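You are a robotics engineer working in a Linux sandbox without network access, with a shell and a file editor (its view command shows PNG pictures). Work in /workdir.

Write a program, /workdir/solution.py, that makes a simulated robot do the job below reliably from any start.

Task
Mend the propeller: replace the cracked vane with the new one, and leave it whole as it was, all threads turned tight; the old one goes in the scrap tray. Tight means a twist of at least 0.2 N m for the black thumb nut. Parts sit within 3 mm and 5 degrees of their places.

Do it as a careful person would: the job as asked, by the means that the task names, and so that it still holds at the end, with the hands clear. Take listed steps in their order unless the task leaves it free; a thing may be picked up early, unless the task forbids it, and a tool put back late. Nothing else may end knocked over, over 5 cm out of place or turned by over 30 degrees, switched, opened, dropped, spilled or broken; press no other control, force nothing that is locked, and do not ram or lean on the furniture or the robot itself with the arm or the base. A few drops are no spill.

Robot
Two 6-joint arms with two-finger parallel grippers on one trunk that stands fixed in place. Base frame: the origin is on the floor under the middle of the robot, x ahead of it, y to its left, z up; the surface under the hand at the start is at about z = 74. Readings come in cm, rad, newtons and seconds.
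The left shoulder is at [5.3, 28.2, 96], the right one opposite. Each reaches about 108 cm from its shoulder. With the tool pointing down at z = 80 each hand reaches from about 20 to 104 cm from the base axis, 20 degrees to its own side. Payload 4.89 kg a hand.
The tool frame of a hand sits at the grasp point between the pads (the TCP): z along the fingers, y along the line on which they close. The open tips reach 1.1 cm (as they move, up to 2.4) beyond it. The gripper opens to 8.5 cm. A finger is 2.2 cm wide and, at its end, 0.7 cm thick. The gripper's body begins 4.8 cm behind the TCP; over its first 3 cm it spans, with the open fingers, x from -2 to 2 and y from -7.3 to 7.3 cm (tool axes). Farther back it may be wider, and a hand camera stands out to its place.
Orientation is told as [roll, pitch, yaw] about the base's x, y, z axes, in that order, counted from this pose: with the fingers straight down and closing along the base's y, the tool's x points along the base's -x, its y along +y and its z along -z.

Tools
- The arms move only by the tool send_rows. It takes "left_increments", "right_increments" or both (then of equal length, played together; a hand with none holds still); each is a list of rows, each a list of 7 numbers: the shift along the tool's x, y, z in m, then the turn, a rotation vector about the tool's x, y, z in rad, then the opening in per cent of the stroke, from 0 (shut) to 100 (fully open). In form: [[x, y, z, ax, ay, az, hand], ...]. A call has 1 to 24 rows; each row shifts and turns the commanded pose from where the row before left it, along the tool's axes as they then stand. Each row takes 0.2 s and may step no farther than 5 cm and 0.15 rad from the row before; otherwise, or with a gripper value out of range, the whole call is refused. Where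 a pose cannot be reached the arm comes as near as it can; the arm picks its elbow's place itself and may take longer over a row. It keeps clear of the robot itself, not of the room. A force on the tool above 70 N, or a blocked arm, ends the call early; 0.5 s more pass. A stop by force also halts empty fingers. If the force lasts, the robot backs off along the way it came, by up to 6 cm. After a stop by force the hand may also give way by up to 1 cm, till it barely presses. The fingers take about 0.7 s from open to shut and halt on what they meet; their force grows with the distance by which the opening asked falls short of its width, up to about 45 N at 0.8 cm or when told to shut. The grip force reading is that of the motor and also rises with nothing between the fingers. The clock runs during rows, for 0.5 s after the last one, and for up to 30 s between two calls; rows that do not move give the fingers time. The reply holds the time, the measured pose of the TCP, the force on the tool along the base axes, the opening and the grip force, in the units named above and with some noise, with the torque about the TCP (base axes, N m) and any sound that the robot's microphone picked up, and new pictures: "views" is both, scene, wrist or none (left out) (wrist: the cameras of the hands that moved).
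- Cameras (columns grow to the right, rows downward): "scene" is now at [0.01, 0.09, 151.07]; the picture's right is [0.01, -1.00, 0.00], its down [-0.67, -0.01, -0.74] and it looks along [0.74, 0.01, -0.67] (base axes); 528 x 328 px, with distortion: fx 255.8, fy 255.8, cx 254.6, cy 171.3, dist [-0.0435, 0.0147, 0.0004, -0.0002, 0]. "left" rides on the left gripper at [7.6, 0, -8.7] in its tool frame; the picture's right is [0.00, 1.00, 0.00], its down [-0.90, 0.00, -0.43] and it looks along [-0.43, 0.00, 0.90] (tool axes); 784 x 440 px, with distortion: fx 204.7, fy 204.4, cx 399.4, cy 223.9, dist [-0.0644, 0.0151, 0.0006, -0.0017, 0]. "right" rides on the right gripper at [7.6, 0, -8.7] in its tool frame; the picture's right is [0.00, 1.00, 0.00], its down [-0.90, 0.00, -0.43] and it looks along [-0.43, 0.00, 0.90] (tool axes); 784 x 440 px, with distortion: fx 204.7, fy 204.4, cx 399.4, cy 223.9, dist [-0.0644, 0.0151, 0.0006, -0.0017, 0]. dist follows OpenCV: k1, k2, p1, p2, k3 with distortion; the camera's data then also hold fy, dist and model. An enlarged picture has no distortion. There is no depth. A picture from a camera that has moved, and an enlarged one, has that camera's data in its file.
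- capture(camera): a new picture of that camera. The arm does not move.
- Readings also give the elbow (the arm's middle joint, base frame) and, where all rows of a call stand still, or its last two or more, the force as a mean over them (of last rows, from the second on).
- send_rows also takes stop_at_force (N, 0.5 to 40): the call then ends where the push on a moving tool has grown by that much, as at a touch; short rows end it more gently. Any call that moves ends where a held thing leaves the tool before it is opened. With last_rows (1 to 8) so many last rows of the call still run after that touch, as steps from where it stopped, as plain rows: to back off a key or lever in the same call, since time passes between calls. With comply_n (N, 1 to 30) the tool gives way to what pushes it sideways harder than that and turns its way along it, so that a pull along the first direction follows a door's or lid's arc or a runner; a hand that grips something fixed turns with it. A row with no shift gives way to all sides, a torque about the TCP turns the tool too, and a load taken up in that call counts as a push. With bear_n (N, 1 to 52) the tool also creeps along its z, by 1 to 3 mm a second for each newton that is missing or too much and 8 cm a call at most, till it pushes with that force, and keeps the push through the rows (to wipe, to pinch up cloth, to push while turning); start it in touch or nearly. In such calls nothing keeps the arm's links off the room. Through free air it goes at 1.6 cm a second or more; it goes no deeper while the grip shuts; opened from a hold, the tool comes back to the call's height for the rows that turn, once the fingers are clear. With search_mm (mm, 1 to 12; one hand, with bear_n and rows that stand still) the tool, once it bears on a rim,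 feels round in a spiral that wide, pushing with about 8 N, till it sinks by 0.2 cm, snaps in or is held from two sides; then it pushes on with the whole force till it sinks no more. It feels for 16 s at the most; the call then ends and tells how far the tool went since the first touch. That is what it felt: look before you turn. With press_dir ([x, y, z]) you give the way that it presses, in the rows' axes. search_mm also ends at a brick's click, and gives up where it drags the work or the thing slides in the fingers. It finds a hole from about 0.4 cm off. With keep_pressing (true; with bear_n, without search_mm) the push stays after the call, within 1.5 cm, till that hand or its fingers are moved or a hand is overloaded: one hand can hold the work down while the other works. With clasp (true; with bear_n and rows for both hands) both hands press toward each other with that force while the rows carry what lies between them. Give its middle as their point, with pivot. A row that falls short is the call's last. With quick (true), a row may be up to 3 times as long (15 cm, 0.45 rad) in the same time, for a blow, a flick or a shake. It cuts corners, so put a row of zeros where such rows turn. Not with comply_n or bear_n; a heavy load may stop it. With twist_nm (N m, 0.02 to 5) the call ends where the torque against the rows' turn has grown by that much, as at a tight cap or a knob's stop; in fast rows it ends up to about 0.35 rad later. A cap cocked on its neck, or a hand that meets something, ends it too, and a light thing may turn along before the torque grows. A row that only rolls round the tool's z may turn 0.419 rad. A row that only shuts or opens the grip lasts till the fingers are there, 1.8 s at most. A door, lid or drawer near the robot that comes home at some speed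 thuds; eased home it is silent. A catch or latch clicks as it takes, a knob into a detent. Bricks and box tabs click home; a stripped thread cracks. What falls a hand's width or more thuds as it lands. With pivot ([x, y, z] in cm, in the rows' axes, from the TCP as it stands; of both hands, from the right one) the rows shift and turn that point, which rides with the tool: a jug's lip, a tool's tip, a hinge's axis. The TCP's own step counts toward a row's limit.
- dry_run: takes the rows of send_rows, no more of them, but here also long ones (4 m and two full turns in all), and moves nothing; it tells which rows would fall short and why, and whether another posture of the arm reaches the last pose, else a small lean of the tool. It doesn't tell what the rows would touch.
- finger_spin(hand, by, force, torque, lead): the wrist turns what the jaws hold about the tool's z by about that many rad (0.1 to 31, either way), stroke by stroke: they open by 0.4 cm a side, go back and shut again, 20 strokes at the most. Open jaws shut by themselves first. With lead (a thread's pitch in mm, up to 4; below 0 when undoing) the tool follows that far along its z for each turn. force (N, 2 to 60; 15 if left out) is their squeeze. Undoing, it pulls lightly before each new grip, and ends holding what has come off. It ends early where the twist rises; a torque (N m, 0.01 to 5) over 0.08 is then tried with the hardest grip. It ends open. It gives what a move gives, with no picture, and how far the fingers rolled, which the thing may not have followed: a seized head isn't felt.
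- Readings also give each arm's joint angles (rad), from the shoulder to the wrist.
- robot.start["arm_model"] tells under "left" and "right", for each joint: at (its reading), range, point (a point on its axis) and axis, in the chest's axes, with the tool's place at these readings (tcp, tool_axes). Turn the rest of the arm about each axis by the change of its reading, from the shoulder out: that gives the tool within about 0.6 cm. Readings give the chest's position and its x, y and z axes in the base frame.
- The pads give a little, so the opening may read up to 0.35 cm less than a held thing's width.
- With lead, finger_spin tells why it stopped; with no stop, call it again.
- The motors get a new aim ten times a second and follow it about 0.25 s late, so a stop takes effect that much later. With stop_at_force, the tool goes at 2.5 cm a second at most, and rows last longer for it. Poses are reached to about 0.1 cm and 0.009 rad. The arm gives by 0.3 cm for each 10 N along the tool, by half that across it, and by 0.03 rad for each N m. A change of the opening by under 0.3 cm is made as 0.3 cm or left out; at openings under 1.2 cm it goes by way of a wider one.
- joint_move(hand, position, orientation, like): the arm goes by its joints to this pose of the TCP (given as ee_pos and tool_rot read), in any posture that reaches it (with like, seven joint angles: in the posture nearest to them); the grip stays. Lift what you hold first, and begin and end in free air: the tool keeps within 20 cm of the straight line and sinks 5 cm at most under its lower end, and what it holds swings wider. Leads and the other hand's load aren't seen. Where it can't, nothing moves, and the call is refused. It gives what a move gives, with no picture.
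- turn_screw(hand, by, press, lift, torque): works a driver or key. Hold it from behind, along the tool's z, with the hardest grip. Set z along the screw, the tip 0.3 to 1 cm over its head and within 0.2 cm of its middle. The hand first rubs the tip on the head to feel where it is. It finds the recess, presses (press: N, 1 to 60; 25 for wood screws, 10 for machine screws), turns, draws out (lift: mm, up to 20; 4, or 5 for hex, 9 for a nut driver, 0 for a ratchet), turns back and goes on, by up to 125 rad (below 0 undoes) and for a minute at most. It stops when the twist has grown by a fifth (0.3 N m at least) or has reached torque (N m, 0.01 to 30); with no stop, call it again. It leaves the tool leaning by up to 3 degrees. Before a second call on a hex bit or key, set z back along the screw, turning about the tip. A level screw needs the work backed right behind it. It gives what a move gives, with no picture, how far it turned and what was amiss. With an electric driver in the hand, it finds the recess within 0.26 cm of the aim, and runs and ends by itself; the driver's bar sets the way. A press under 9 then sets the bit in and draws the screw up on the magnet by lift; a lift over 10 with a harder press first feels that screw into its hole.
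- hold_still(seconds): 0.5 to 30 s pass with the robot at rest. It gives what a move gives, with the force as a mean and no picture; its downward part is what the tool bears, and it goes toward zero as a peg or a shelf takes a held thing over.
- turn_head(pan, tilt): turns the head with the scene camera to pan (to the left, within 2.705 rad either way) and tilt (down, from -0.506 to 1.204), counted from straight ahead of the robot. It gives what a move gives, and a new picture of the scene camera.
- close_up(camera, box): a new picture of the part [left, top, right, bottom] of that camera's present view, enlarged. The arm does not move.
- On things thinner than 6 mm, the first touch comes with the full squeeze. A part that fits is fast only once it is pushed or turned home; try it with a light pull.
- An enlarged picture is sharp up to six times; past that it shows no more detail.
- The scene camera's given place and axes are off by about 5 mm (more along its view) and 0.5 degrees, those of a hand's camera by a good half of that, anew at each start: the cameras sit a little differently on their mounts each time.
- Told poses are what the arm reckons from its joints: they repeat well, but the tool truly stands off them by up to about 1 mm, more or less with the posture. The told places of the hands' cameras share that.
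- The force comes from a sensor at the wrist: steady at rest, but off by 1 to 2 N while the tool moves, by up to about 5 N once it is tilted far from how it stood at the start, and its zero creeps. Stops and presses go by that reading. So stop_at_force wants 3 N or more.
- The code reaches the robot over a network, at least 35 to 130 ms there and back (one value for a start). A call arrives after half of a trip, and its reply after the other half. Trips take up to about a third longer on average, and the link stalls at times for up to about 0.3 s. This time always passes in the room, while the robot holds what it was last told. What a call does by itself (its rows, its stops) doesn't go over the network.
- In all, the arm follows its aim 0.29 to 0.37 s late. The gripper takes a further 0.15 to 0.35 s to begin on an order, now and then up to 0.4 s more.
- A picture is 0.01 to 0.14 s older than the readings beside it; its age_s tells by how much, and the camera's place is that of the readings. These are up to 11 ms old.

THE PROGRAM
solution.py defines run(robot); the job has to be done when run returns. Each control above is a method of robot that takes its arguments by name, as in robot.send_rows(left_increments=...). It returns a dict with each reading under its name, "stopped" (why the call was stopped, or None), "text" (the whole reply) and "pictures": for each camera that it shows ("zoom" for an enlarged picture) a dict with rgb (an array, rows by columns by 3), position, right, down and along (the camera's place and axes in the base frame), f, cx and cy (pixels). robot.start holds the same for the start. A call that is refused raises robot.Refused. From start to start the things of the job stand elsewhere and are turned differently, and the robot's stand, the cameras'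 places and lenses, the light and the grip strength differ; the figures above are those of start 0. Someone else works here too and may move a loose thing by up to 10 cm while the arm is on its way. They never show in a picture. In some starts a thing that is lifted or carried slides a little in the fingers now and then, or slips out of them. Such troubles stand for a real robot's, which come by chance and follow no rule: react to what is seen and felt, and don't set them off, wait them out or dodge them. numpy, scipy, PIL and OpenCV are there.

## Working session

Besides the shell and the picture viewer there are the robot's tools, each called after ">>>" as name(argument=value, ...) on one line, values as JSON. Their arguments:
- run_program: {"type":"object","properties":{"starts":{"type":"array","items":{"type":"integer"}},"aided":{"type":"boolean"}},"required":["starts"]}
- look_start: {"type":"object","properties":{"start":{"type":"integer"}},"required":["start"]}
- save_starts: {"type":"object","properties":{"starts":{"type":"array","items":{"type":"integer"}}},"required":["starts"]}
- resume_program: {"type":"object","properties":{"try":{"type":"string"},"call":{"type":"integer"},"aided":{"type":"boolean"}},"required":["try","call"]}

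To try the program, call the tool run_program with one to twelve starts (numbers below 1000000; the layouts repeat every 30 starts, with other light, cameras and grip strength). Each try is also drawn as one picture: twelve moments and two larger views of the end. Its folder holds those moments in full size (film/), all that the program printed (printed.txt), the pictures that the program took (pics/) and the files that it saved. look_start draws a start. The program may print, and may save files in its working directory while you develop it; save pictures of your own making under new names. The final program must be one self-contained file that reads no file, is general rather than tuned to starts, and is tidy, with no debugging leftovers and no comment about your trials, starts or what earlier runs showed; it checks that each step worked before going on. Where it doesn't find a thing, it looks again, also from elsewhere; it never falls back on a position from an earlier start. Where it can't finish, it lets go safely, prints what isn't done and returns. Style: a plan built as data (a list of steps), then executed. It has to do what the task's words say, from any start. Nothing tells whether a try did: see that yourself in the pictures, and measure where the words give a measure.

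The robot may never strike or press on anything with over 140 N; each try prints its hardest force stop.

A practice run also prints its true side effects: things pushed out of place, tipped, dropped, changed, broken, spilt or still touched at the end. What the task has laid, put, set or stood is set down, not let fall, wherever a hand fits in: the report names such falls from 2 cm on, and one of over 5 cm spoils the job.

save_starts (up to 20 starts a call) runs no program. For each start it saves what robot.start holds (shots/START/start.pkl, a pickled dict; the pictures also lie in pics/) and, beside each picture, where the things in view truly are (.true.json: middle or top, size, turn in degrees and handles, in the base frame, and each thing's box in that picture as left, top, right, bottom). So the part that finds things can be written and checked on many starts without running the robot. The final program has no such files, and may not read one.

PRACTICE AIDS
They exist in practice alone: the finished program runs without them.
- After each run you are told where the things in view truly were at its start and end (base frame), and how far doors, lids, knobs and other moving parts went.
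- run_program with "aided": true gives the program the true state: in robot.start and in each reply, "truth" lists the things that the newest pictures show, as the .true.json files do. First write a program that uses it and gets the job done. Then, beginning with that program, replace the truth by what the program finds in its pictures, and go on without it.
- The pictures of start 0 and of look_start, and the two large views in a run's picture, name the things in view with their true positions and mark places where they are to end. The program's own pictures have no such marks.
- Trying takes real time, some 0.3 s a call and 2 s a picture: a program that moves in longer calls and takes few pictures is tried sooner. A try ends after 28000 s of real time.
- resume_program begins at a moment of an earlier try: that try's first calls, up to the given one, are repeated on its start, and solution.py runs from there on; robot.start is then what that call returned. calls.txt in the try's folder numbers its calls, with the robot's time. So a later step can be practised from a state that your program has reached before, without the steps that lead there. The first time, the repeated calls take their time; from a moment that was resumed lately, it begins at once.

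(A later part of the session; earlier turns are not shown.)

View /workdir/pics/scenes0.png

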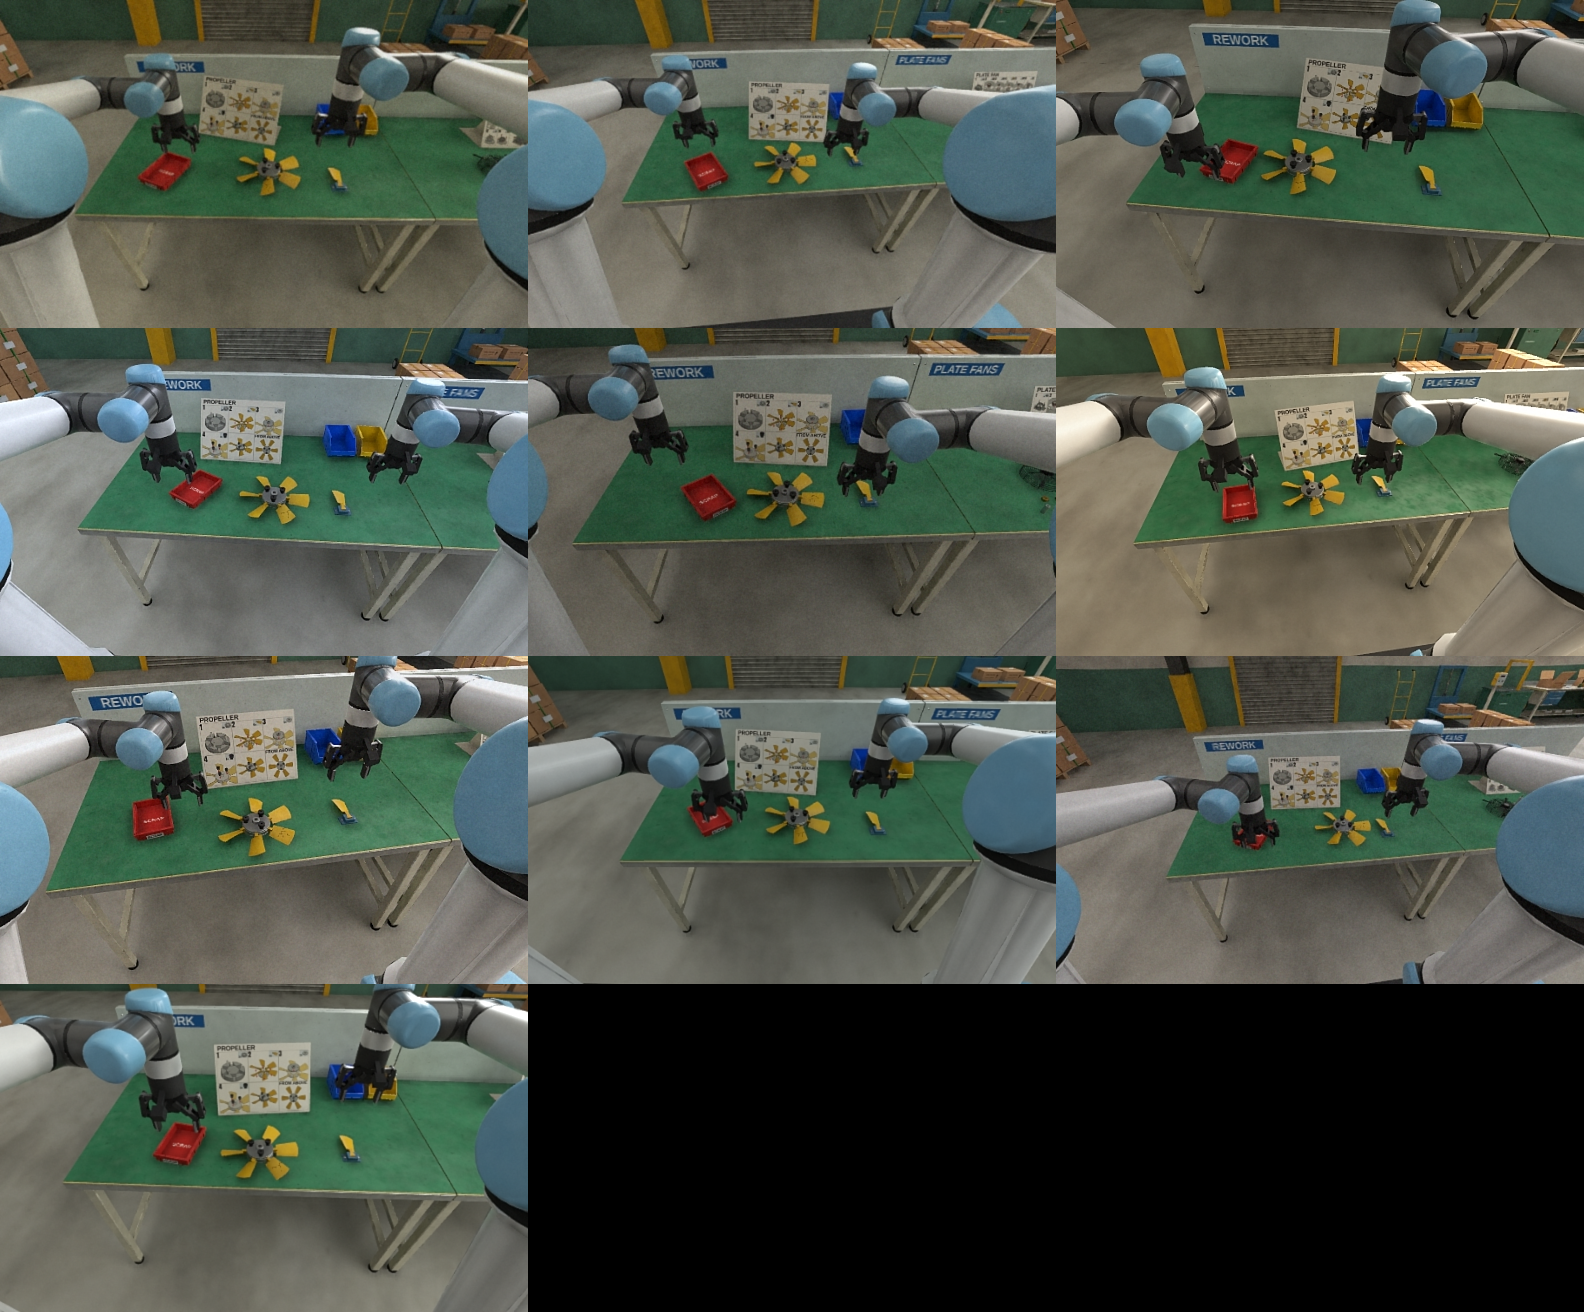

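View /workdir/pics/scenes2.png

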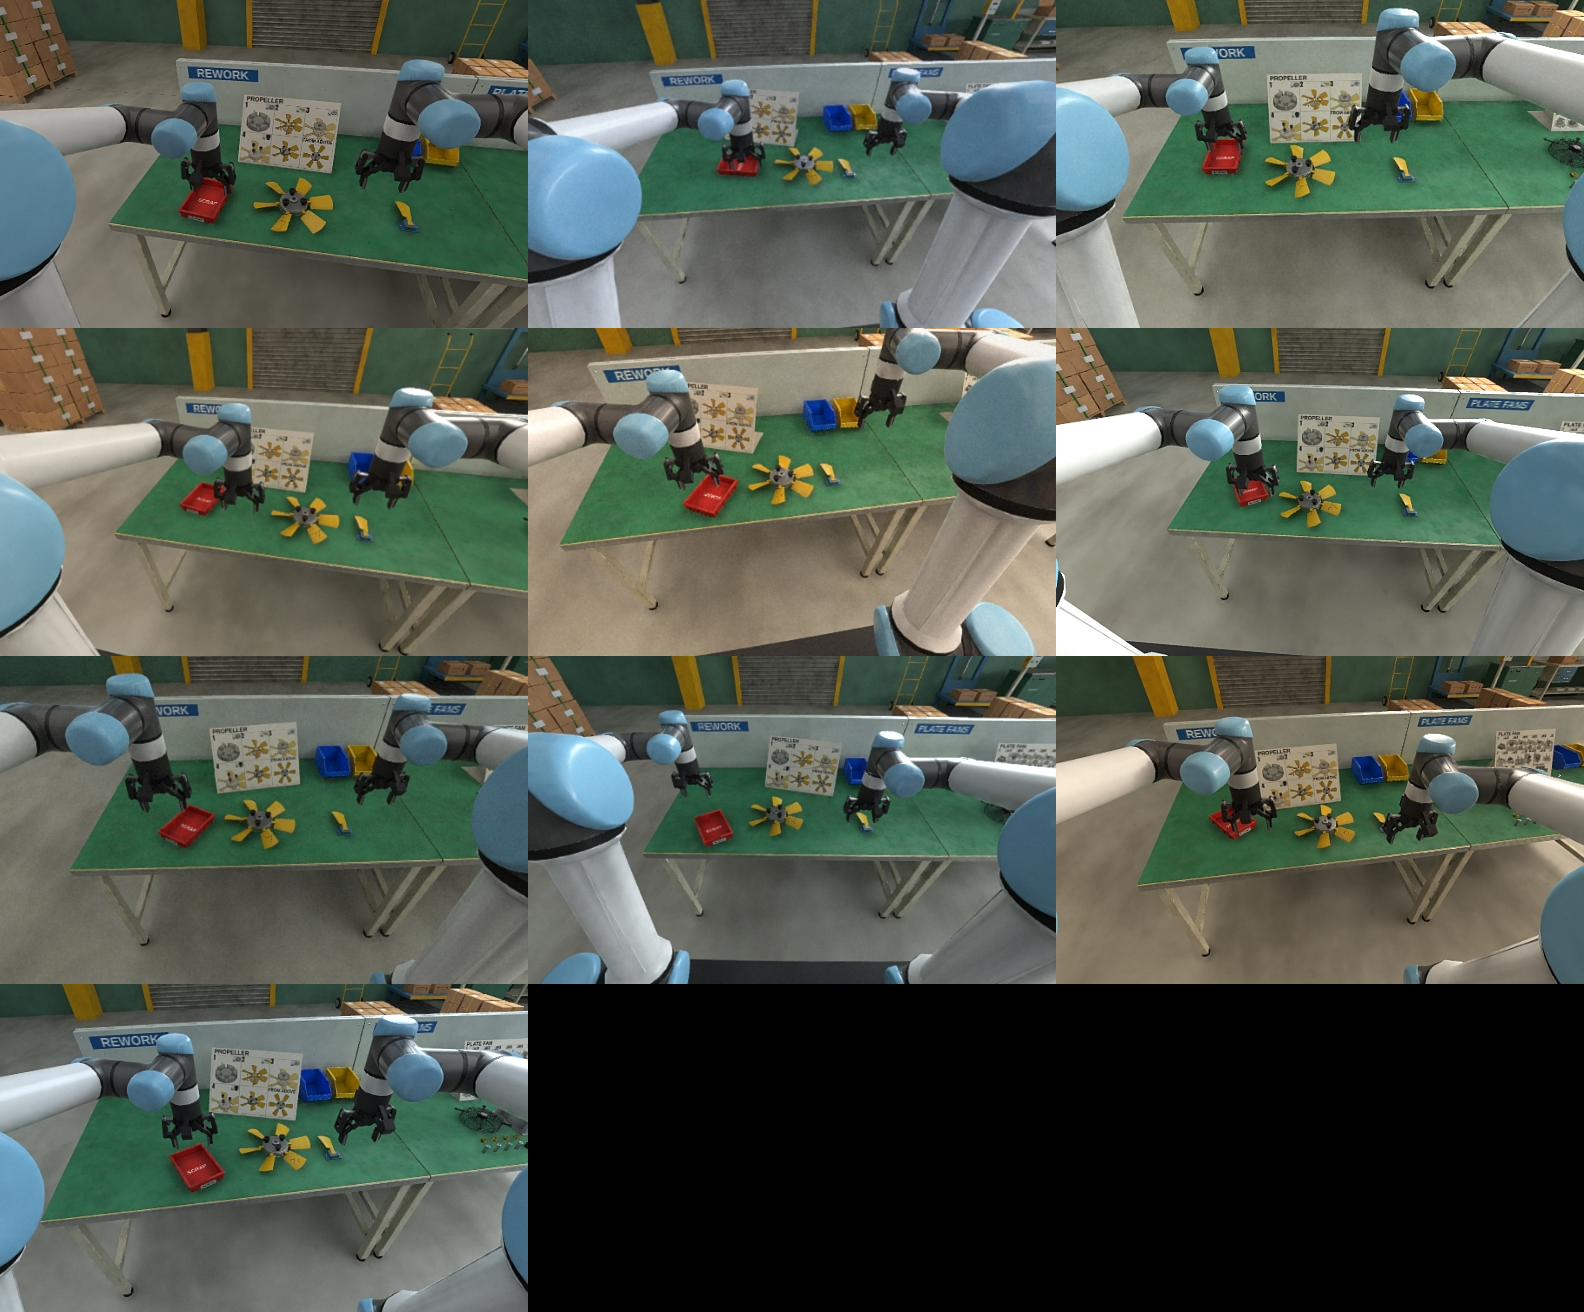

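```bash
mkdir -p /workdir/dev; cd /workdir; cat > dev/lib0.py <<'EOF'
import math, pickle
import numpy as np, cv2
from PIL import Image
from scipy.spatial.transform import Rotation as Rot
R0 = np.diag([-1.0, 1.0, -1.0])
def rot_of(rpy): return Rot.from_euler('xyz', rpy).as_matrix() @ R0
def down(yaw, pitch=0, roll=0): return (Rot.from_euler('z', yaw)*Rot.from_euler('xy',[roll,pitch])).as_matrix() @ R0
class Arm:
    def __init__(s, robot, side, st):
        s.r=robot; s.side=side; s.st=st; s.grip=100
    def pose(s):
        return np.array(s.st['last'][s.side+'_ee_pos']), rot_of(s.st['last'][s.side+'_tool_rot'])
    def rows(s,p,R,step=4.0,astep=0.14,grip=None):
        p0,Ra=s.pose()
        if grip is not None: s.grip=grip
        rv=Rot.from_matrix(Ra.T@R).as_rotvec()
        n=max(1,int(math.ceil(max(np.linalg.norm(p-p0)/step,np.linalg.norm(rv)/astep))))
        out=[]
        for i in range(n):
            Ri=Ra@Rot.from_rotvec(rv*i/n).as_matrix()
            out.append(list(Ri.T@(p-p0)/n/100)+list(rv/n)+[s.grip])
        return [[float(v) for v in r] for r in out]
    def send(s,rows,**kw):
        for i in range(0,len(rows),24):
            o=s.r.send_rows(**{s.side+'_increments':rows[i:i+24]},**kw)
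            s.st['last']=o
            if o['stopped']: print('STOP',o['stopped']); break
        return o
    def go(s,p,R,step=4.0,grip=None,**kw):
        return s.send(s.rows(np.array(p,float),R,step,grip=grip),**kw)
    def say(s,tag=''):
        o=s.st['last']; print(tag,{k[len(s.side)+1:]:v for k,v in o.items() if k.startswith(s.side) and 'elbow' not in k}, o['clock'], o['stopped'])
def keep(name,pic):
    Image.fromarray(pic['rgb']).save(name+'.png')
    pickle.dump({k:v for k,v in pic.items() if k!='rgb'},open(name+'.pkl','wb'))
def project(pic,P):
    P=np.atleast_2d(P)-pic['position']
    x=P@pic['right']/(P@pic['along']); y=P@pic['down']/(P@pic['along'])
    if pic.get('dist') is not None:
        k1,k2,p1,p2,k3=pic['dist']; r2=x*x+y*y; g=1+k1*r2+k2*r2*r2+k3*r2**3
        x,y=x*g+2*p1*x*y+p2*(r2+2*x*x), y*g+p1*(r2+2*y*y)+2*p2*x*y
    return np.stack([pic['cx']+pic['f']*x,pic['cy']+pic.get('fy',pic['f'])*y],-1)
def zoom(robot,cam,pic,P,half,name=None):
    u,v=project(pic,P)[0]
    H,W=pic['rgb'].shape[:2]
    hw,hh=half if isinstance(half,tuple) else (half,half)
    box=[int(max(0,u-hw)),int(max(0,v-hh)),int(min(W,u+hw)),int(min(H,v+hh))]
    o=robot.close_up(camera=cam,box=box)
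    z=o['pictures']['zoom']
    print('zoom',name,box,{k:(v if k!='rgb' else v.shape) for k,v in z.items()})
    if name: keep(name,z)
    return z
EOF
cat > dev/e1.py <<'EOF'
def run(robot):
    st={'last':robot.start}
    T=robot.start['truth']
    print(type(T), T)
    R=Arm(robot,'right',st); L=Arm(robot,'left',st)
    hub=np.array([85.8,-5.6,77.0])
    sc=robot.start['pictures']['scene']
    o=robot.close_up(camera='scene',box=[195,70,290,150]); keep('poster_scene',o['pictures']['zoom']); print(o['text'])
    o=R.go([82,-5.6,92],down(0),views='wrist'); R.say(); print(o['text'])
    pic=o['pictures']['right']; keep('a',pic)
    zoom(robot,'right',pic,hub,70,'a_z')
    zoom(robot,'right',pic,hub,(160,110),'a_z2')
    # camera looking straight down
    o=R.go([90,-5.6,88],down(0,pitch=0.445),views='wrist'); R.say()
    pic=o['pictures']['right']; keep('b',pic)
    zoom(robot,'right',pic,hub,70,'b_z')
    o=R.go([80,-5.6,88],down(0,pitch=-0.9),views='wrist'); R.say()
    pic=o['pictures']['right']; keep('c',pic)
    o=R.go([74,-5.6,84],down(0,pitch=-0.3),views='wrist'); R.say()
    pic=o['pictures']['right']; keep('d',pic)
    zoom(robot,'right',pic,hub,70,'d_z')
    o=R.go([80,-20,92],down(0))
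    o=R.go([84,-35.5,86],down(0),views='wrist'); R.say()
    pic=o['pictures']['right']; keep('e',pic)
    zoom(robot,'right',pic,[81.3,-35.5,75.4],80,'e_z')
    o=R.go([79,-40,84],down(math.pi/2),views='wrist'); R.say()
    pic=o['pictures']['right']; keep('f',pic)
    zoom(robot,'right',pic,[81.3,-35.5,75.4],90,'f_z')
    o=R.go([79,-30,84],down(-math.pi/2),views='wrist'); R.say()
    pic=o['pictures']['right']; keep('g',pic)
    zoom(robot,'right',pic,[81.3,-35.5,75.4],90,'g_z')
EOF
cat dev/lib0.py dev/e1.py > solution.py
```

```text
(no output)
```

>>> run_program(starts=[0], aided=true)

```text
start 0: the program ran to its end; ended at 24 s after 16 calls; force stops 0; side effects: none; picture: runs/003_start0/film.png
truly, at the start (base frame, cm): propeller hub middle [85.8, -5.6, 76.3], turned -124.0 degrees; vane middle [80.8, -12.9, 75.5], turned -124.0 degrees; vane middle [89.6, -13.5, 75.5], turned -64.0 degrees; vane middle [94.5, -6.2, 75.5], turned -4.0 degrees; vane middle [90.7, 1.7, 75.5], turned 56.0 degrees; vane middle [81.9, 2.3, 75.5], turned 116.0 degrees; vane middle [81.3, -35.5, 75.4], turned 0.0 degrees; clamp plate middle [85.8, -5.6, 77.2], turned -124.0 degrees; black thumb nut middle [85.5, -9.4, 78.0], turned -124.0 degrees; black thumb nut middle [89.2, -3.9, 78.0], turned -124.0 degrees; black thumb nut middle [82.6, -3.4, 78.0], turned -124.0 degrees; cracked vane middle [77.0, -4.9, 75.5], turned 176.0 degrees; scrap tray top [84.4, 40.5, 74.4], turned -113.0 degrees; scrap tray middle [84.4, 40.5, 75.7], turned -113.0 degrees
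truly, at the end (base frame, cm): propeller hub middle [85.8, -5.6, 76.3], turned -124.0 degrees; vane middle [80.8, -12.9, 75.5], turned -124.0 degrees; vane middle [89.6, -13.5, 75.5], turned -64.0 degrees; vane middle [94.5, -6.2, 75.5], turned -4.0 degrees; vane middle [90.7, 1.7, 75.5], turned 56.0 degrees; vane middle [81.9, 2.3, 75.5], turned 116.0 degrees; vane middle [81.3, -35.5, 75.4], turned 0.0 degrees; clamp plate middle [85.8, -5.6, 77.2], turned -124.0 degrees; black thumb nut middle [85.5, -9.4, 78.0], turned -124.0 degrees; black thumb nut middle [89.2, -3.9, 78.0], turned -124.0 degrees; black thumb nut middle [82.6, -3.4, 78.0], turned -124.0 degrees; cracked vane middle [77.0, -4.9, 75.5], turned 176.0 degrees; scrap tray top [84.4, 40.5, 74.4], turned -113.0 degrees; scrap tray middle [84.4, 40.5, 75.7], turned -113.0 degrees
, 0.244], "joints allow a turn about the tool's z of": [2.793, -3.316]} 8.1 None
 {'ee_pos': [73.93, -5.57, 84.02], 'tool_rot': [-0.004, -0.297, 0.002], 'ft_force': [-0.5, 0.1, -0.3], 'ft_torque': [-0.02, -0.08, 0.01], 'finger_gap': 8.53, 'finger_force': 0.0, 'joint angles': [0.351, 0.733, 0.0, 1.47, 2.48, 1.676, 0.335], "joints allow a turn about the tool's z of": [2.618, -3.316]} 10.0 None
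zoom d_z [329, 214, 469, 354] {'position': array([64.1 , -5.55, 90.02]), 'right': array([-4.0e-04,  1.0e+00, -4.4e-03]), 'down': array([0.7389, 0.0033, 0.6739]), 'along': array([ 0.6739, -0.003 , -0.7389]), 'f': 628.4, 'cx': 392.3, 'cy': 30.6, 'age_s': 0.042, 'rgb': (443, 784, 3)}
 {'ee_pos': [83.97, -35.44, 85.96], 'tool_rot': [0.0, 0.002, 0.0], 'ft_force': [-0.6, -0.3, 0.4], 'ft_torque': [0.03, -0.06, -0.01], 'finger_gap': 8.53, 'finger_force': 0.1, 'joint angles': [-0.087, 0.815, 0.0, 1.148, 1.962, 1.571, -0.087], "joints allow a turn about the tool's z of": [3.142, -2.967]} 14.2 None
zoom e_z [318, 104, 478, 264] {'position': array([ 76.34, -35.44,  94.52]), 'right': array([ 4.0e-04,  1.0e+00, -1.7e-03]), 'down': array([9.029e-01, 4.000e-04, 4.298e-01]), 'along': array([ 0.4298, -0.0017, -0.9029]), 'f': 551.0, 'cx': 395.0, 'cy': 333.8, 'age_s': 0.046, 'rgb': (443, 784, 3)}
 {'ee_pos': [79.0, -40.03, 84.05], 'tool_rot': [-0.003, -0.004, 1.569], 'ft_force': [-0.3, 0.1, 0.1], 'ft_torque': [-0.01, -0.03, -0.01], 'finger_gap': 8.53, 'finger_force': 0.0, 'joint angles': [-0.159, 0.716, 0.0, 1.384, 2.103, 1.567, -1.728], "joints allow a turn about the tool's z of": [4.712, -1.222]} 18.0 None
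zoom f_z [286, 168, 466, 348] {'position': array([ 78.96, -47.67,  92.63]), 'right': array([-1.    ,  0.0017, -0.0014]), 'down': array([9.000e-04, 9.017e-01, 4.325e-01]), 'along': array([ 0.0021,  0.4325, -0.9017]), 'f': 487.6, 'cx': 449.7, 'cy': 136.3, 'age_s': 0.032, 'rgb': (443, 784, 3)}
 {'ee_pos': [79.02, -29.93, 84.03], 'tool_rot': [-0.003, -0.007, -1.569], 'ft_force': [-0.2, -0.8, -0.1], 'ft_torque': [0.11, -0.05, -0.01], 'finger_gap': 8.53, 'finger_force': 0.1, 'joint angles': [-0.016, 0.74, 0.0, 1.339, 2.077, 1.578, 1.553], "joints allow a turn about the tool's z of": [1.396, -4.538]} 23.9 None
zoom g_z [331, 176, 511, 356] {'position': array([ 79.06, -22.23,  92.54]), 'right': array([ 1.    ,  0.0018, -0.0042]), 'down': array([ 0.0035, -0.8996,  0.4367]), 'along': array([-0.0031, -0.4367, -0.8996]), 'f': 484.7, 'cx': 336.9, 'cy': 116.5, 'age_s': 0.025, 'rgb': (443, 784, 3)}
```

```bash
cd /workdir; ls -R runs/003_start0 | head -80; cut -c1-1500 runs/003_start0/printed.txt; cat runs/003_start0/calls.txt | cut -c1-200
```

```text
runs/003_start0:
a.pkl
a.png
a_z.pkl
a_z.png
a_z2.pkl
a_z2.png
b.pkl
b.png
b_z.pkl
b_z.png
c.pkl
c.png
calls.txt
d.pkl
d.png
d_z.pkl
d_z.png
e.pkl
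e.png
e_z.pkl
e_z.png
f.pkl
f.png
f_z.pkl
f_z.png
film
film.png
g.pkl
g.png
g_z.pkl
g_z.png
pics
poster_scene.pkl
poster_scene.png
printed.txt
solution.py

runs/003_start0/film:
00_0s.png
01_0s.png
02_5s.png
03_5s.png
04_10s.png
05_10s.png
06_18s.png
07_18s.png
08_24s.png
09_24s.png
10_24s.png
11_24s.png

runs/003_start0/pics:
000_left.json
000_left.png
000_right.json
000_right.png
000_scene.json
000_scene.png
001_zoom.json
001_zoom.png
002_right.json
002_right.png
003_zoom.json
003_zoom.png
004_zoom.json
004_zoom.png
005_right.json
005_right.png
007_zoom.json
007_zoom.png
008_right.json
008_right.png
009_right.json
009_right.png
010_zoom.json
010_zoom.png
013_right.json
013_right.png
014_zoom.json
<class 'list'> [{'name': 'propeller hub', 'centre': [85.8, -5.6, 76.3], 'size': [10.4, 10.4, 4.6], 'yaw': -124.0, 'tilt': 0, 'foot_top_z': [74.0, 78.6]}, {'name': 'vane', 'centre': [80.8, -12.9, 75.5], 'size': [12.4, 5.7, 2.6], 'yaw': -124.0, 'tilt': 0, 'foot_top_z': [74.2, 76.8]}, {'name': 'vane', 'centre': [89.6, -13.5, 75.5], 'size': [12.4, 5.7, 2.6], 'yaw': -64.0, 'tilt': 0, 'foot_top_z': [74.2, 76.8]}, {'name': 'vane', 'centre': [94.5, -6.2, 75.5], 'size': [12.4, 5.7, 2.6], 'yaw': -4.0, 'tilt': 0, 'foot_top_z': [74.2, 76.8]}, {'name': 'vane', 'centre': [90.7, 1.7, 75.5], 'size': [12.4, 5.7, 2.6], 'yaw': 56.0, 'tilt': 0, 'foot_top_z': [74.2, 76.8]}, {'name': 'vane', 'centre': [81.9, 2.3, 75.5], 'size': [12.4, 5.7, 2.6], 'yaw': 116.0, 'tilt': 0, 'foot_top_z': [74.2, 76.8]}, {'name': 'vane', 'centre': [81.3, -35.5, 75.4], 'size': [12.4, 5.7, 2.6], 'yaw': 0.0, 'tilt': 5, 'foot_top_z': [73.5, 77.2]}, {'name': 'clamp plate', 'centre': [85.8, -5.6, 77.2], 'size': [10.4, 10.4, 1.9], 'yaw': -124.0, 'tilt': 0, 'foot_top_z': [76.3, 78.2]}, {'name': 'black thumb nut', 'centre': [85.5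, -9.4, 78.0], 'size': [2.4, 2.4, 2.3], 'yaw': -124.0, 'tilt': 0, 'foot_top_z': [76.9, 79.2]}, {'name': 'black thumb nut', 'centre': [89.2, -3.9, 78.0], 'size': [2.4, 2.4, 2.3], 'yaw': -124.0, 'tilt': 0, 'foot_top_z': [76.9, 79.2]}, {'name': 'black thumb nut', 'centre': [82.6, -3.4, 78.0], 'size': [2.4, 2.4, 2.3], 'yaw': -124.0, 'tilt': 0, 'foot_top_z': [76.9, 79.2]}, {'name': 'cracked vane', 'centre': [
4.06 times; it has an f, cx and cy of its own
 {'ee_pos': [81.95, -5.57, 91.95], 'tool_rot': [0.0, 0.0, 0.0], 'ft_force': [-0.5, -0.6, -0.1], 'ft_torque': [0.08, -0.07, 0.0], 'finger_gap': 8.53, 'finger_force': 0.0, 'joint angles': [0.288, 0.939, 0.0, 0.759, 1.696, 1.571, 0.288], "joints allow a turn about the tool's z of": [2.618, -3.316]} 2.8 None
clock: 2.8
left_ee_pos: [66.71, 25.76, 100.86]
left_tool_rot: [0.0, 0.0, 0.0]
left_ft_force: [-0.3, 0.5, -0.3]
left_ft_torque: [-0.06, -0.06, 0.0]
left_finger_gap: 8.53
left_finger_force: 0.1
left_joint angles: [0.047, 0.332, 0.0, 1.527, 1.859, 1.571, 0.047]
left_elbow: [19.8, 40.7, 136.21]
right_ee_pos: [81.95, -5.57, 91.95]
right_tool_rot: [0.0, 0.0, 0.0]
right_ft_force: [-0.5, -0.6, -0.1]
right_ft_torque: [0.08, -0.07, 0.0]
right_finger_gap: 8.53
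right_finger_force: 0.0
right_joint angles: [0.288, 0.939, 0.0, 0.759, 1.696, 1.571, 0.288]
right_elbow: [38.7, -31.6, 121.13]
right joints allow a turn about the tool's z of: [2.618, -3.316]
chest position: [0.01, 0.01, 96.0]
chest axes: [[1.0, 0.0001, 0.0], [-0.0001, 1.0, 0.0], [0.0, 0.0, 1.0]]
head pan, tilt: [0.01, 0.737]
zoom a_z [329, 155, 469, 295] {'position': array([ 74.33,  -5.6 , 100.54]), 'right': array([-1.e-04,  1.e+00, -2.e-04]), 'down': array([9.025e-01, 2.000e-04, 4.307e-01]), 'along': array([ 4.307e-01, -2.000e-04, -9.025e-01]), 'f': 637.2, 'cx': 392.6, 'cy': 218.4, 'age_s': 0.043, 'rgb': (443, 784, 3)}
zoom a_z2 [239, 115, 559, 335] {'position': array([ 74.33,  -5.61, 100.54]), 'right': array([-0.e+00,  1.e+00, -2.e-04]), 'down': array([9.024e-01, 1.000e-04, 4.309e-01]), 'along': array([ 4.309e-01, -2.000e-04, -9.024e-01]), 'f': 390.5, 'cx': 391.0, 'cy': 219.8, 'age_s': 0.015, 'rgb': (443, 784, 3)}
 {'ee_pos': [84.61, -5.66, 90.68], 'tool_rot': [-0.001, 0.146, 0.0], 'ft_force': [-0.1, -0.6, 0.3], 'ft_torque': [0.09, -0.02, -0.03], 'finger_gap': 8.53, 'finger_force': 0.0, 'joint angles': [0.267, 1.25, 0.0, 0.152, 1.258, 1.534, 0.264], 'hand out of reach, approached as far as the arm can': 'row 2 (row 2: the arm is stretched; short by 1.6 cm and 0.07 rad)', "joints allow a turn about the tool's z of": [2.793, -3.316]} 5.0 None
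zoom b_z [329, 156, 469, 296] {'position': array([ 78.32,  -5.62, 100.28]), 'right': array([-0.001,  1.   , -0.003]), 'down': array([0.9564, 0.0017, 0.2924]), 'along': array([ 0.2924, -0.0027, -0.9564]), 'f': 637.2, 'cx': 392.6, 'cy': 215.2, 'age_s': 0.017, 'rgb': (443, 784, 3)}
 {'ee_pos': [80.02, -5.55, 88.02], 'tool_rot': [0.009, -0.903, -0.005], 'ft_force': [-0.3, -0.7, -0.9], 'ft_torque': [0.03, -0.14, 0.14], 'finger_gap': 8.53, 'finger_force': 0.0, 'joint angles': [0.379, 0.84, 0.0, 1.562, 3.269, 1.861, 0.244], "joints allow a turn about the tool's z of": [2.793, -3.316]} 8.1 None
 {'ee_pos': [73.93, -5.57, 84.02], 'tool_rot': [-0.004, -0.297, 0.002], 'ft_force': [-0.5, 0.1, -0.3], 'ft_torque': [-0.02, -0.08, 0.01], 'finger_gap': 8.53, 'finger_force': 0.0, 'joint angles': [0.351, 0.733, 0.0, 1.47, 2.48, 1.676, 0.335], "joints allow a turn about the tool's z of": [2.618, -3.316]} 10.0 None
zoom d_z [329, 214, 469, 354] {'position': array([64.1 , -5.55, 90.02]), 'right': array([-4.0e-04,  1.0e+00, -4.4e-03]), 'down': array([0.7389, 0.0033, 0.6739]), 'along': array([ 0.6739, -0.003 , -0.7389]), 'f': 628.4, 'cx': 392.3, 'cy': 30.6, 'age_s': 0.042, 'rgb': (443, 784, 3)}
 {'ee_pos': [83.97, -35.44, 85.96], 'tool_rot': [0.0, 0.002, 0.0], 'ft_force': [-0.6, -0.3, 0.4], 'ft_torque': [0.03, -0.06, -0.01], 'finger_gap': 8.53, 'finger_force': 0.1, 'joint angles': [-0.087, 0.815, 0.0, 1.148, 1.962, 1.571, -0.087], "joints allow a turn about the tool's z of": [3.142, -2.967]} 14.2 None
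zoom e_z [318, 104, 478, 264] {'position': array([ 76.34, -35.44,  94.52]), 'right': array([ 4.0e-04,  1.0e+00, -1.7e-03]), 'down': array([9.029e-01, 4.000e-04, 4.298e-01]), 'along': array([ 0.4298, -0.0017, -0.9029]), 'f': 551.0, 'cx': 395.0, 'cy': 333.8, 'age_s': 0.046, 'rgb': (443, 784, 3)}
 {'ee_pos': [79.0, -40.03, 84.05], 'tool_rot': [-0.003, -0.004, 1.569], 'ft_force': [-0.3, 0.1, 0.1], 'ft_torque': [-0.01, -0.03, -0.01], 'finger_gap': 8.53, 'finger_force': 0.0, 'joint angles': [-0.159, 0.716, 0.0, 1.384, 2.103, 1.567, -1.728], "joints allow a turn about the tool's z of": [4.712, -1.222]} 18.0 None
zoom f_z [286, 168, 466, 348] {'position': array([ 78.96, -47.67,  92.63]), 'right': array([-1.    ,  0.0017, -0.0014]), 'down': array([9.000e-04, 9.017e-01, 4.325e-01]), 'along': array([ 0.0021,  0.4325, -0.9017]), 'f': 487.6, 'cx': 449.7, 'cy': 136.3, 'age_s': 0.032, 'rgb': (443, 784, 3)}
 {'ee_pos': [79.02, -29.93, 84.03], 'tool_rot': [-0.003, -0.007, -1.569], 'ft_force': [-0.2, -0.8, -0.1], 'ft_torque': [0.11, -0.05, -0.01], 'finger_gap': 8.53, 'finger_force': 0.1, 'joint angles': [-0.016, 0.74, 0.0, 1.339, 2.077, 1.578, 1.553], "joints allow a turn about the tool's z of": [1.396, -4.538]} 23.9 None
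zoom g_z [331, 176, 511, 356] {'position': array([ 79.06, -22.23,  92.54]), 'right': array([ 1.    ,  0.0018, -0.0042]), 'down': array([ 0.0035, -0.8996,  0.4367]), 'along': array([-0.0031, -0.4367, -0.8996]), 'f': 484.7, 'cx': 336.9, 'cy': 116.5, 'age_s': 0.025, 'rgb': (443, 784, 3)}
1 0.1 s close_up
2 2.8 s send_rows
3 3.1 s close_up
4 3.5 s close_up
5 5.0 s send_rows
6 5.4 s close_up
7 8.1 s send_rows
8 10.0 s send_rows
9 10.4 s close_up
10 12.4 s send_rows
11 14.2 s send_rows
12 14.5 s close_up
13 18.0 s send_rows
14 18.3 s close_up
15 23.9 s send_rows
16 24.2 s close_up
```

View /workdir/runs/003_start0/poster_scene.png

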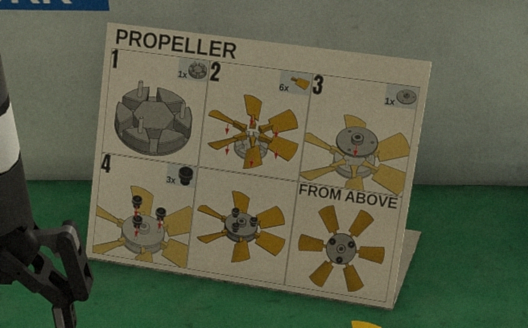

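View /workdir/runs/003_start0/a_z.png

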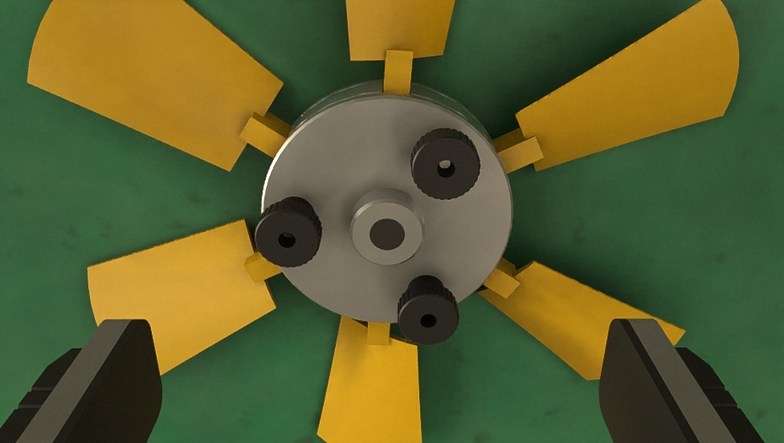

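View /workdir/runs/003_start0/d_z.png

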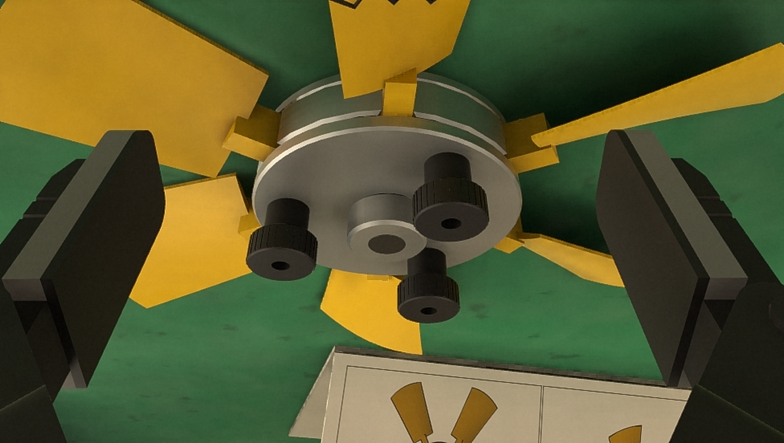

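View /workdir/runs/003_start0/c.png

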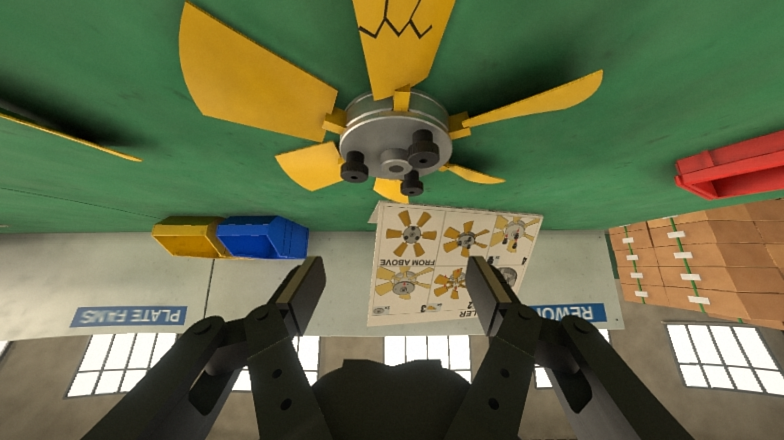

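View /workdir/runs/003_start0/e_z.png

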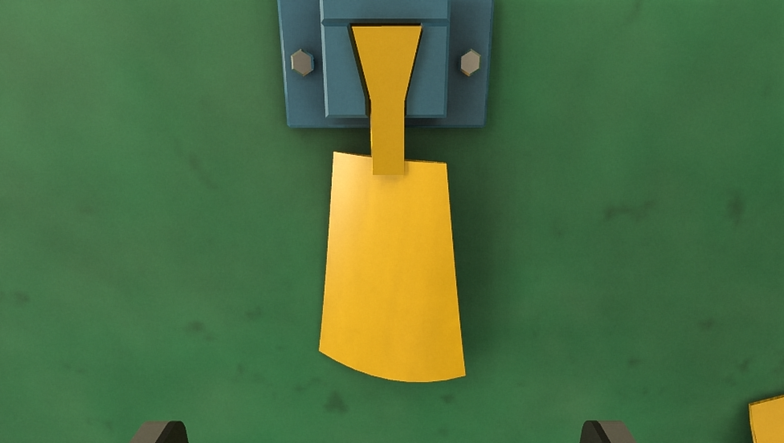

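View /workdir/runs/003_start0/f_z.png

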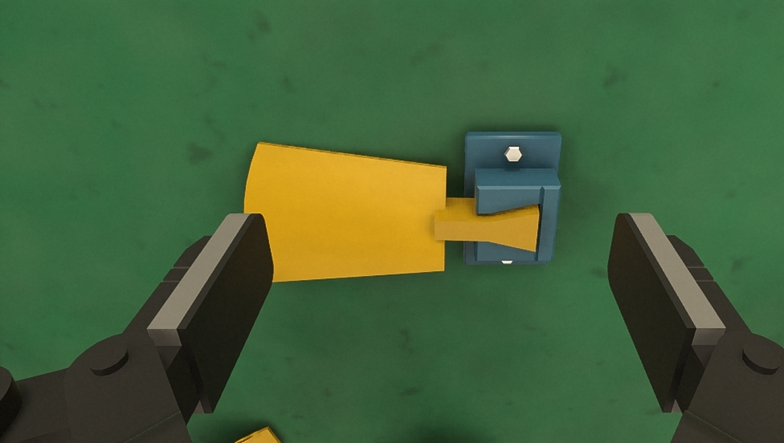

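View /workdir/runs/003_start0/g_z.png

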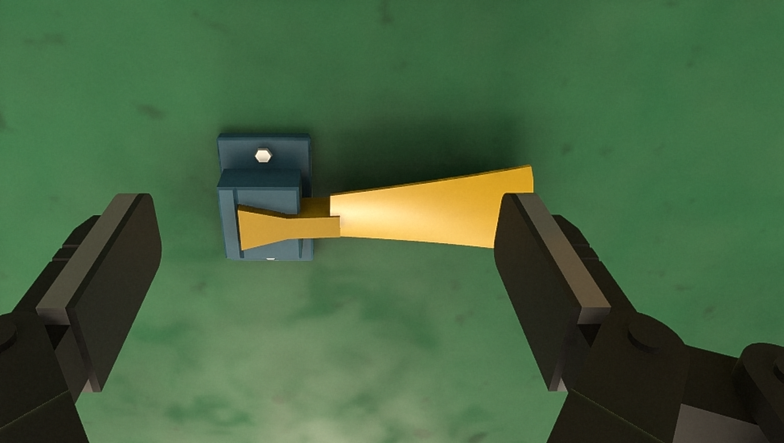

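```bash
cd /workdir; cat >> dev/lib0.py <<'EOF'
def truth(o,names=None):
    for t in o.get('truth',[]):
        if 'centre' in t and (names is None or any(n in t['name'] for n in names)):
            print('   T',t['name'],t['centre'],t['yaw'],t['tilt'],t['foot_top_z'])
def extra(o):
    return [l for l in o['text'].split('\n') if not l.startswith(('left_','right_','chest','head','clock','left joints','right joints'))]
def pc(gap): return gap/8.53*100
EOF
cat > dev/e2.py <<'EOF'
def run(robot):
    st={'last':robot.start}
    R=Arm(robot,'right',st); L=Arm(robot,'left',st)
    o=R.go([72,-22,82],down(0))
    for gap in (0,1.2,2.4,4,8.5):
        R.go([72,-22,77.2],down(0),grip=pc(gap)); R.send([[0,0,0,0,0,0,R.grip]]*5); R.say('pre')
        o=R.send([[0,0,0.001,0,0,0,R.grip]]*24,stop_at_force=4); R.say('touch %s'%gap)
        o=robot.hold_still(seconds=0.5); st['last']=o; R.say('hold')
        R.go([72,-22,77.2],down(0))
    R.go([78,-10,86],down(0),grip=pc(4))
    o=R.go([82.6,-3.4,84],down(0),views='wrist'); pic=o['pictures']['right']; keep('a',pic)
    o=R.go([82.6,-3.4,80.7],down(0),step=1,views='wrist'); R.say(); pic=o['pictures']['right']; keep('b',pic)
    zoom(robot,'right',pic,[82.6,-3.4,78.5],60,'b_z')
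    o=R.send([[0,0,0,0,0,0,0]]*2,views='wrist'); R.say('grip')
    zoom(robot,'right',pic,[82.6,-3.4,78.5],60,'c_z')
    R.grip=0
    for i in range(8):
        o=R.send([[0,0,0,0,0,-0.05,0]]*1,views='wrist'); R.say('turn'); truth(o,['hub','nut'])
EOF
cat dev/lib0.py dev/e2.py > solution.py
```

```text
(no output)
```

>>> run_program(starts=[0], aided=true)

```text
start 0: the program ran to its end; ended at 63 s after 40 calls; force stops 0; side effects: rp nut2 is still touched; picture: runs/004_start0/film.png
truly, at the start (base frame, cm): propeller hub middle [85.8, -5.6, 76.3], turned -124.0 degrees; vane middle [80.8, -12.9, 75.5], turned -124.0 degrees; vane middle [89.6, -13.5, 75.5], turned -64.0 degrees; vane middle [94.5, -6.2, 75.5], turned -4.0 degrees; vane middle [90.7, 1.7, 75.5], turned 56.0 degrees; vane middle [81.9, 2.3, 75.5], turned 116.0 degrees; vane middle [81.3, -35.5, 75.4], turned 0.0 degrees; clamp plate middle [85.8, -5.6, 77.2], turned -124.0 degrees; black thumb nut middle [85.5, -9.4, 78.0], turned -124.0 degrees; black thumb nut middle [89.2, -3.9, 78.0], turned -124.0 degrees; black thumb nut middle [82.6, -3.4, 78.0], turned -124.0 degrees; cracked vane middle [77.0, -4.9, 75.5], turned 176.0 degrees; scrap tray top [84.4, 40.5, 74.4], turned -113.0 degrees; scrap tray middle [84.4, 40.5, 75.7], turned -113.0 degrees
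truly, at the end (base frame, cm): propeller hub middle [85.8, -5.6, 76.3], turned -124.0 degrees; vane middle [80.9, -12.9, 75.5], turned -124.0 degrees; vane middle [89.6, -13.5, 75.5], turned -64.0 degrees; vane middle [94.5, -6.2, 75.5], turned -4.0 degrees; vane middle [90.7, 1.7, 75.5], turned 56.0 degrees; vane middle [81.9, 2.3, 75.5], turned 116.0 degrees; vane middle [81.3, -35.5, 75.4], turned 0.0 degrees; clamp plate middle [85.8, -5.5, 77.2], turned -124.0 degrees; black thumb nut middle [85.5, -9.3, 78.0], turned -124.0 degrees; black thumb nut middle [89.2, -3.9, 78.0], turned -124.0 degrees; black thumb nut middle [82.6, -3.4, 78.0], turned -101.0 degrees; cracked vane middle [77.0, -4.9, 75.5], turned 176.0 degrees; scrap tray top [84.4, 40.5, 74.4], turned -113.0 degrees; scrap tray middle [84.4, 40.5, 75.7], turned -113.0 degrees; propeller leaflet middle [120.8, 8.8, 87.3], turned -105.0 degrees
]} 59.1 None
   T propeller hub [85.8, -5.6, 76.3] -124.0 0 [74.0, 78.6]
   T black thumb nut [85.5, -9.3, 78.0] -124.0 0 [76.9, 79.2]
   T black thumb nut [89.2, -3.9, 78.0] -124.0 0 [76.9, 79.2]
   T black thumb nut [82.6, -3.4, 78.0] -113.0 0 [76.9, 79.2]
turn {'ee_pos': [82.64, -3.42, 80.73], 'tool_rot': [0.0, 0.0, 0.244], 'ft_force': [-0.5, -0.4, 0.7], 'ft_torque': [0.03, -0.04, -0.07], 'finger_gap': 2.41, 'finger_force': 45.3, 'joint angles': [0.309, 1.07, 0.0, 0.799, 1.868, 1.571, 0.065], "joints allow a turn about the tool's z of": [2.967, -2.967]} 60.1 None
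   T propeller hub [85.8, -5.6, 76.3] -124.0 0 [74.0, 78.6]
   T black thumb nut [85.5, -9.3, 78.0] -124.0 0 [76.9, 79.2]
   T black thumb nut [89.2, -3.9, 78.0] -124.0 0 [76.9, 79.2]
   T black thumb nut [82.6, -3.4, 78.0] -110.0 0 [76.9, 79.2]
turn {'ee_pos': [82.64, -3.42, 80.73], 'tool_rot': [0.0, 0.0, 0.299], 'ft_force': [-0.2, -0.4, 0.7], 'ft_torque': [0.02, 0.0, -0.08], 'finger_gap': 2.41, 'finger_force': 44.5, 'joint angles': [0.309, 1.07, 0.0, 0.799, 1.868, 1.571, 0.01], "joints allow a turn about the tool's z of": [2.967, -2.967]} 61.2 None
   T propeller hub [85.8, -5.6, 76.3] -124.0 0 [74.0, 78.6]
   T black thumb nut [85.5, -9.3, 78.0] -124.0 0 [76.9, 79.2]
   T black thumb nut [89.2, -3.9, 78.0] -124.0 0 [76.9, 79.2]
   T black thumb nut [82.6, -3.4, 78.0] -107.0 0 [76.9, 79.2]
turn {'ee_pos': [82.64, -3.42, 80.73], 'tool_rot': [0.002, 0.0, 0.345], 'ft_force': [-0.5, 0.0, 0.5], 'ft_torque': [-0.02, -0.07, -0.08], 'finger_gap': 2.41, 'finger_force': 44.9, 'joint angles': [0.309, 1.07, 0.0, 0.799, 1.868, 1.569, -0.037], "joints allow a turn about the tool's z of": [2.967, -2.967]} 62.3 None
   T propeller hub [85.8, -5.6, 76.3] -124.0 0 [74.0, 78.6]
   T black thumb nut [85.5, -9.3, 78.0] -124.0 0 [76.9, 79.2]
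   T black thumb nut [89.2, -3.9, 78.0] -124.0 0 [76.9, 79.2]
   T black thumb nut [82.6, -3.4, 78.0] -104.0 0 [76.9, 79.2]
turn {'ee_pos': [82.64, -3.43, 80.73], 'tool_rot': [0.002, 0.0, 0.4], 'ft_force': [0.2, -0.5, 0.5], 'ft_torque': [0.06, -0.03, -0.08], 'finger_gap': 2.41, 'finger_force': 45.1, 'joint angles': [0.309, 1.068, 0.0, 0.799, 1.868, 1.569, -0.089], "joints allow a turn about the tool's z of": [3.142, -2.967]} 63.3 None
   T propeller hub [85.8, -5.6, 76.3] -124.0 0 [74.0, 78.6]
   T black thumb nut [85.5, -9.3, 78.0] -124.0 0 [76.9, 79.2]
   T black thumb nut [89.2, -3.9, 78.0] -124.0 0 [76.9, 79.2]
   T black thumb nut [82.6, -3.4, 78.0] -101.0 0 [76.9, 79.2]
```

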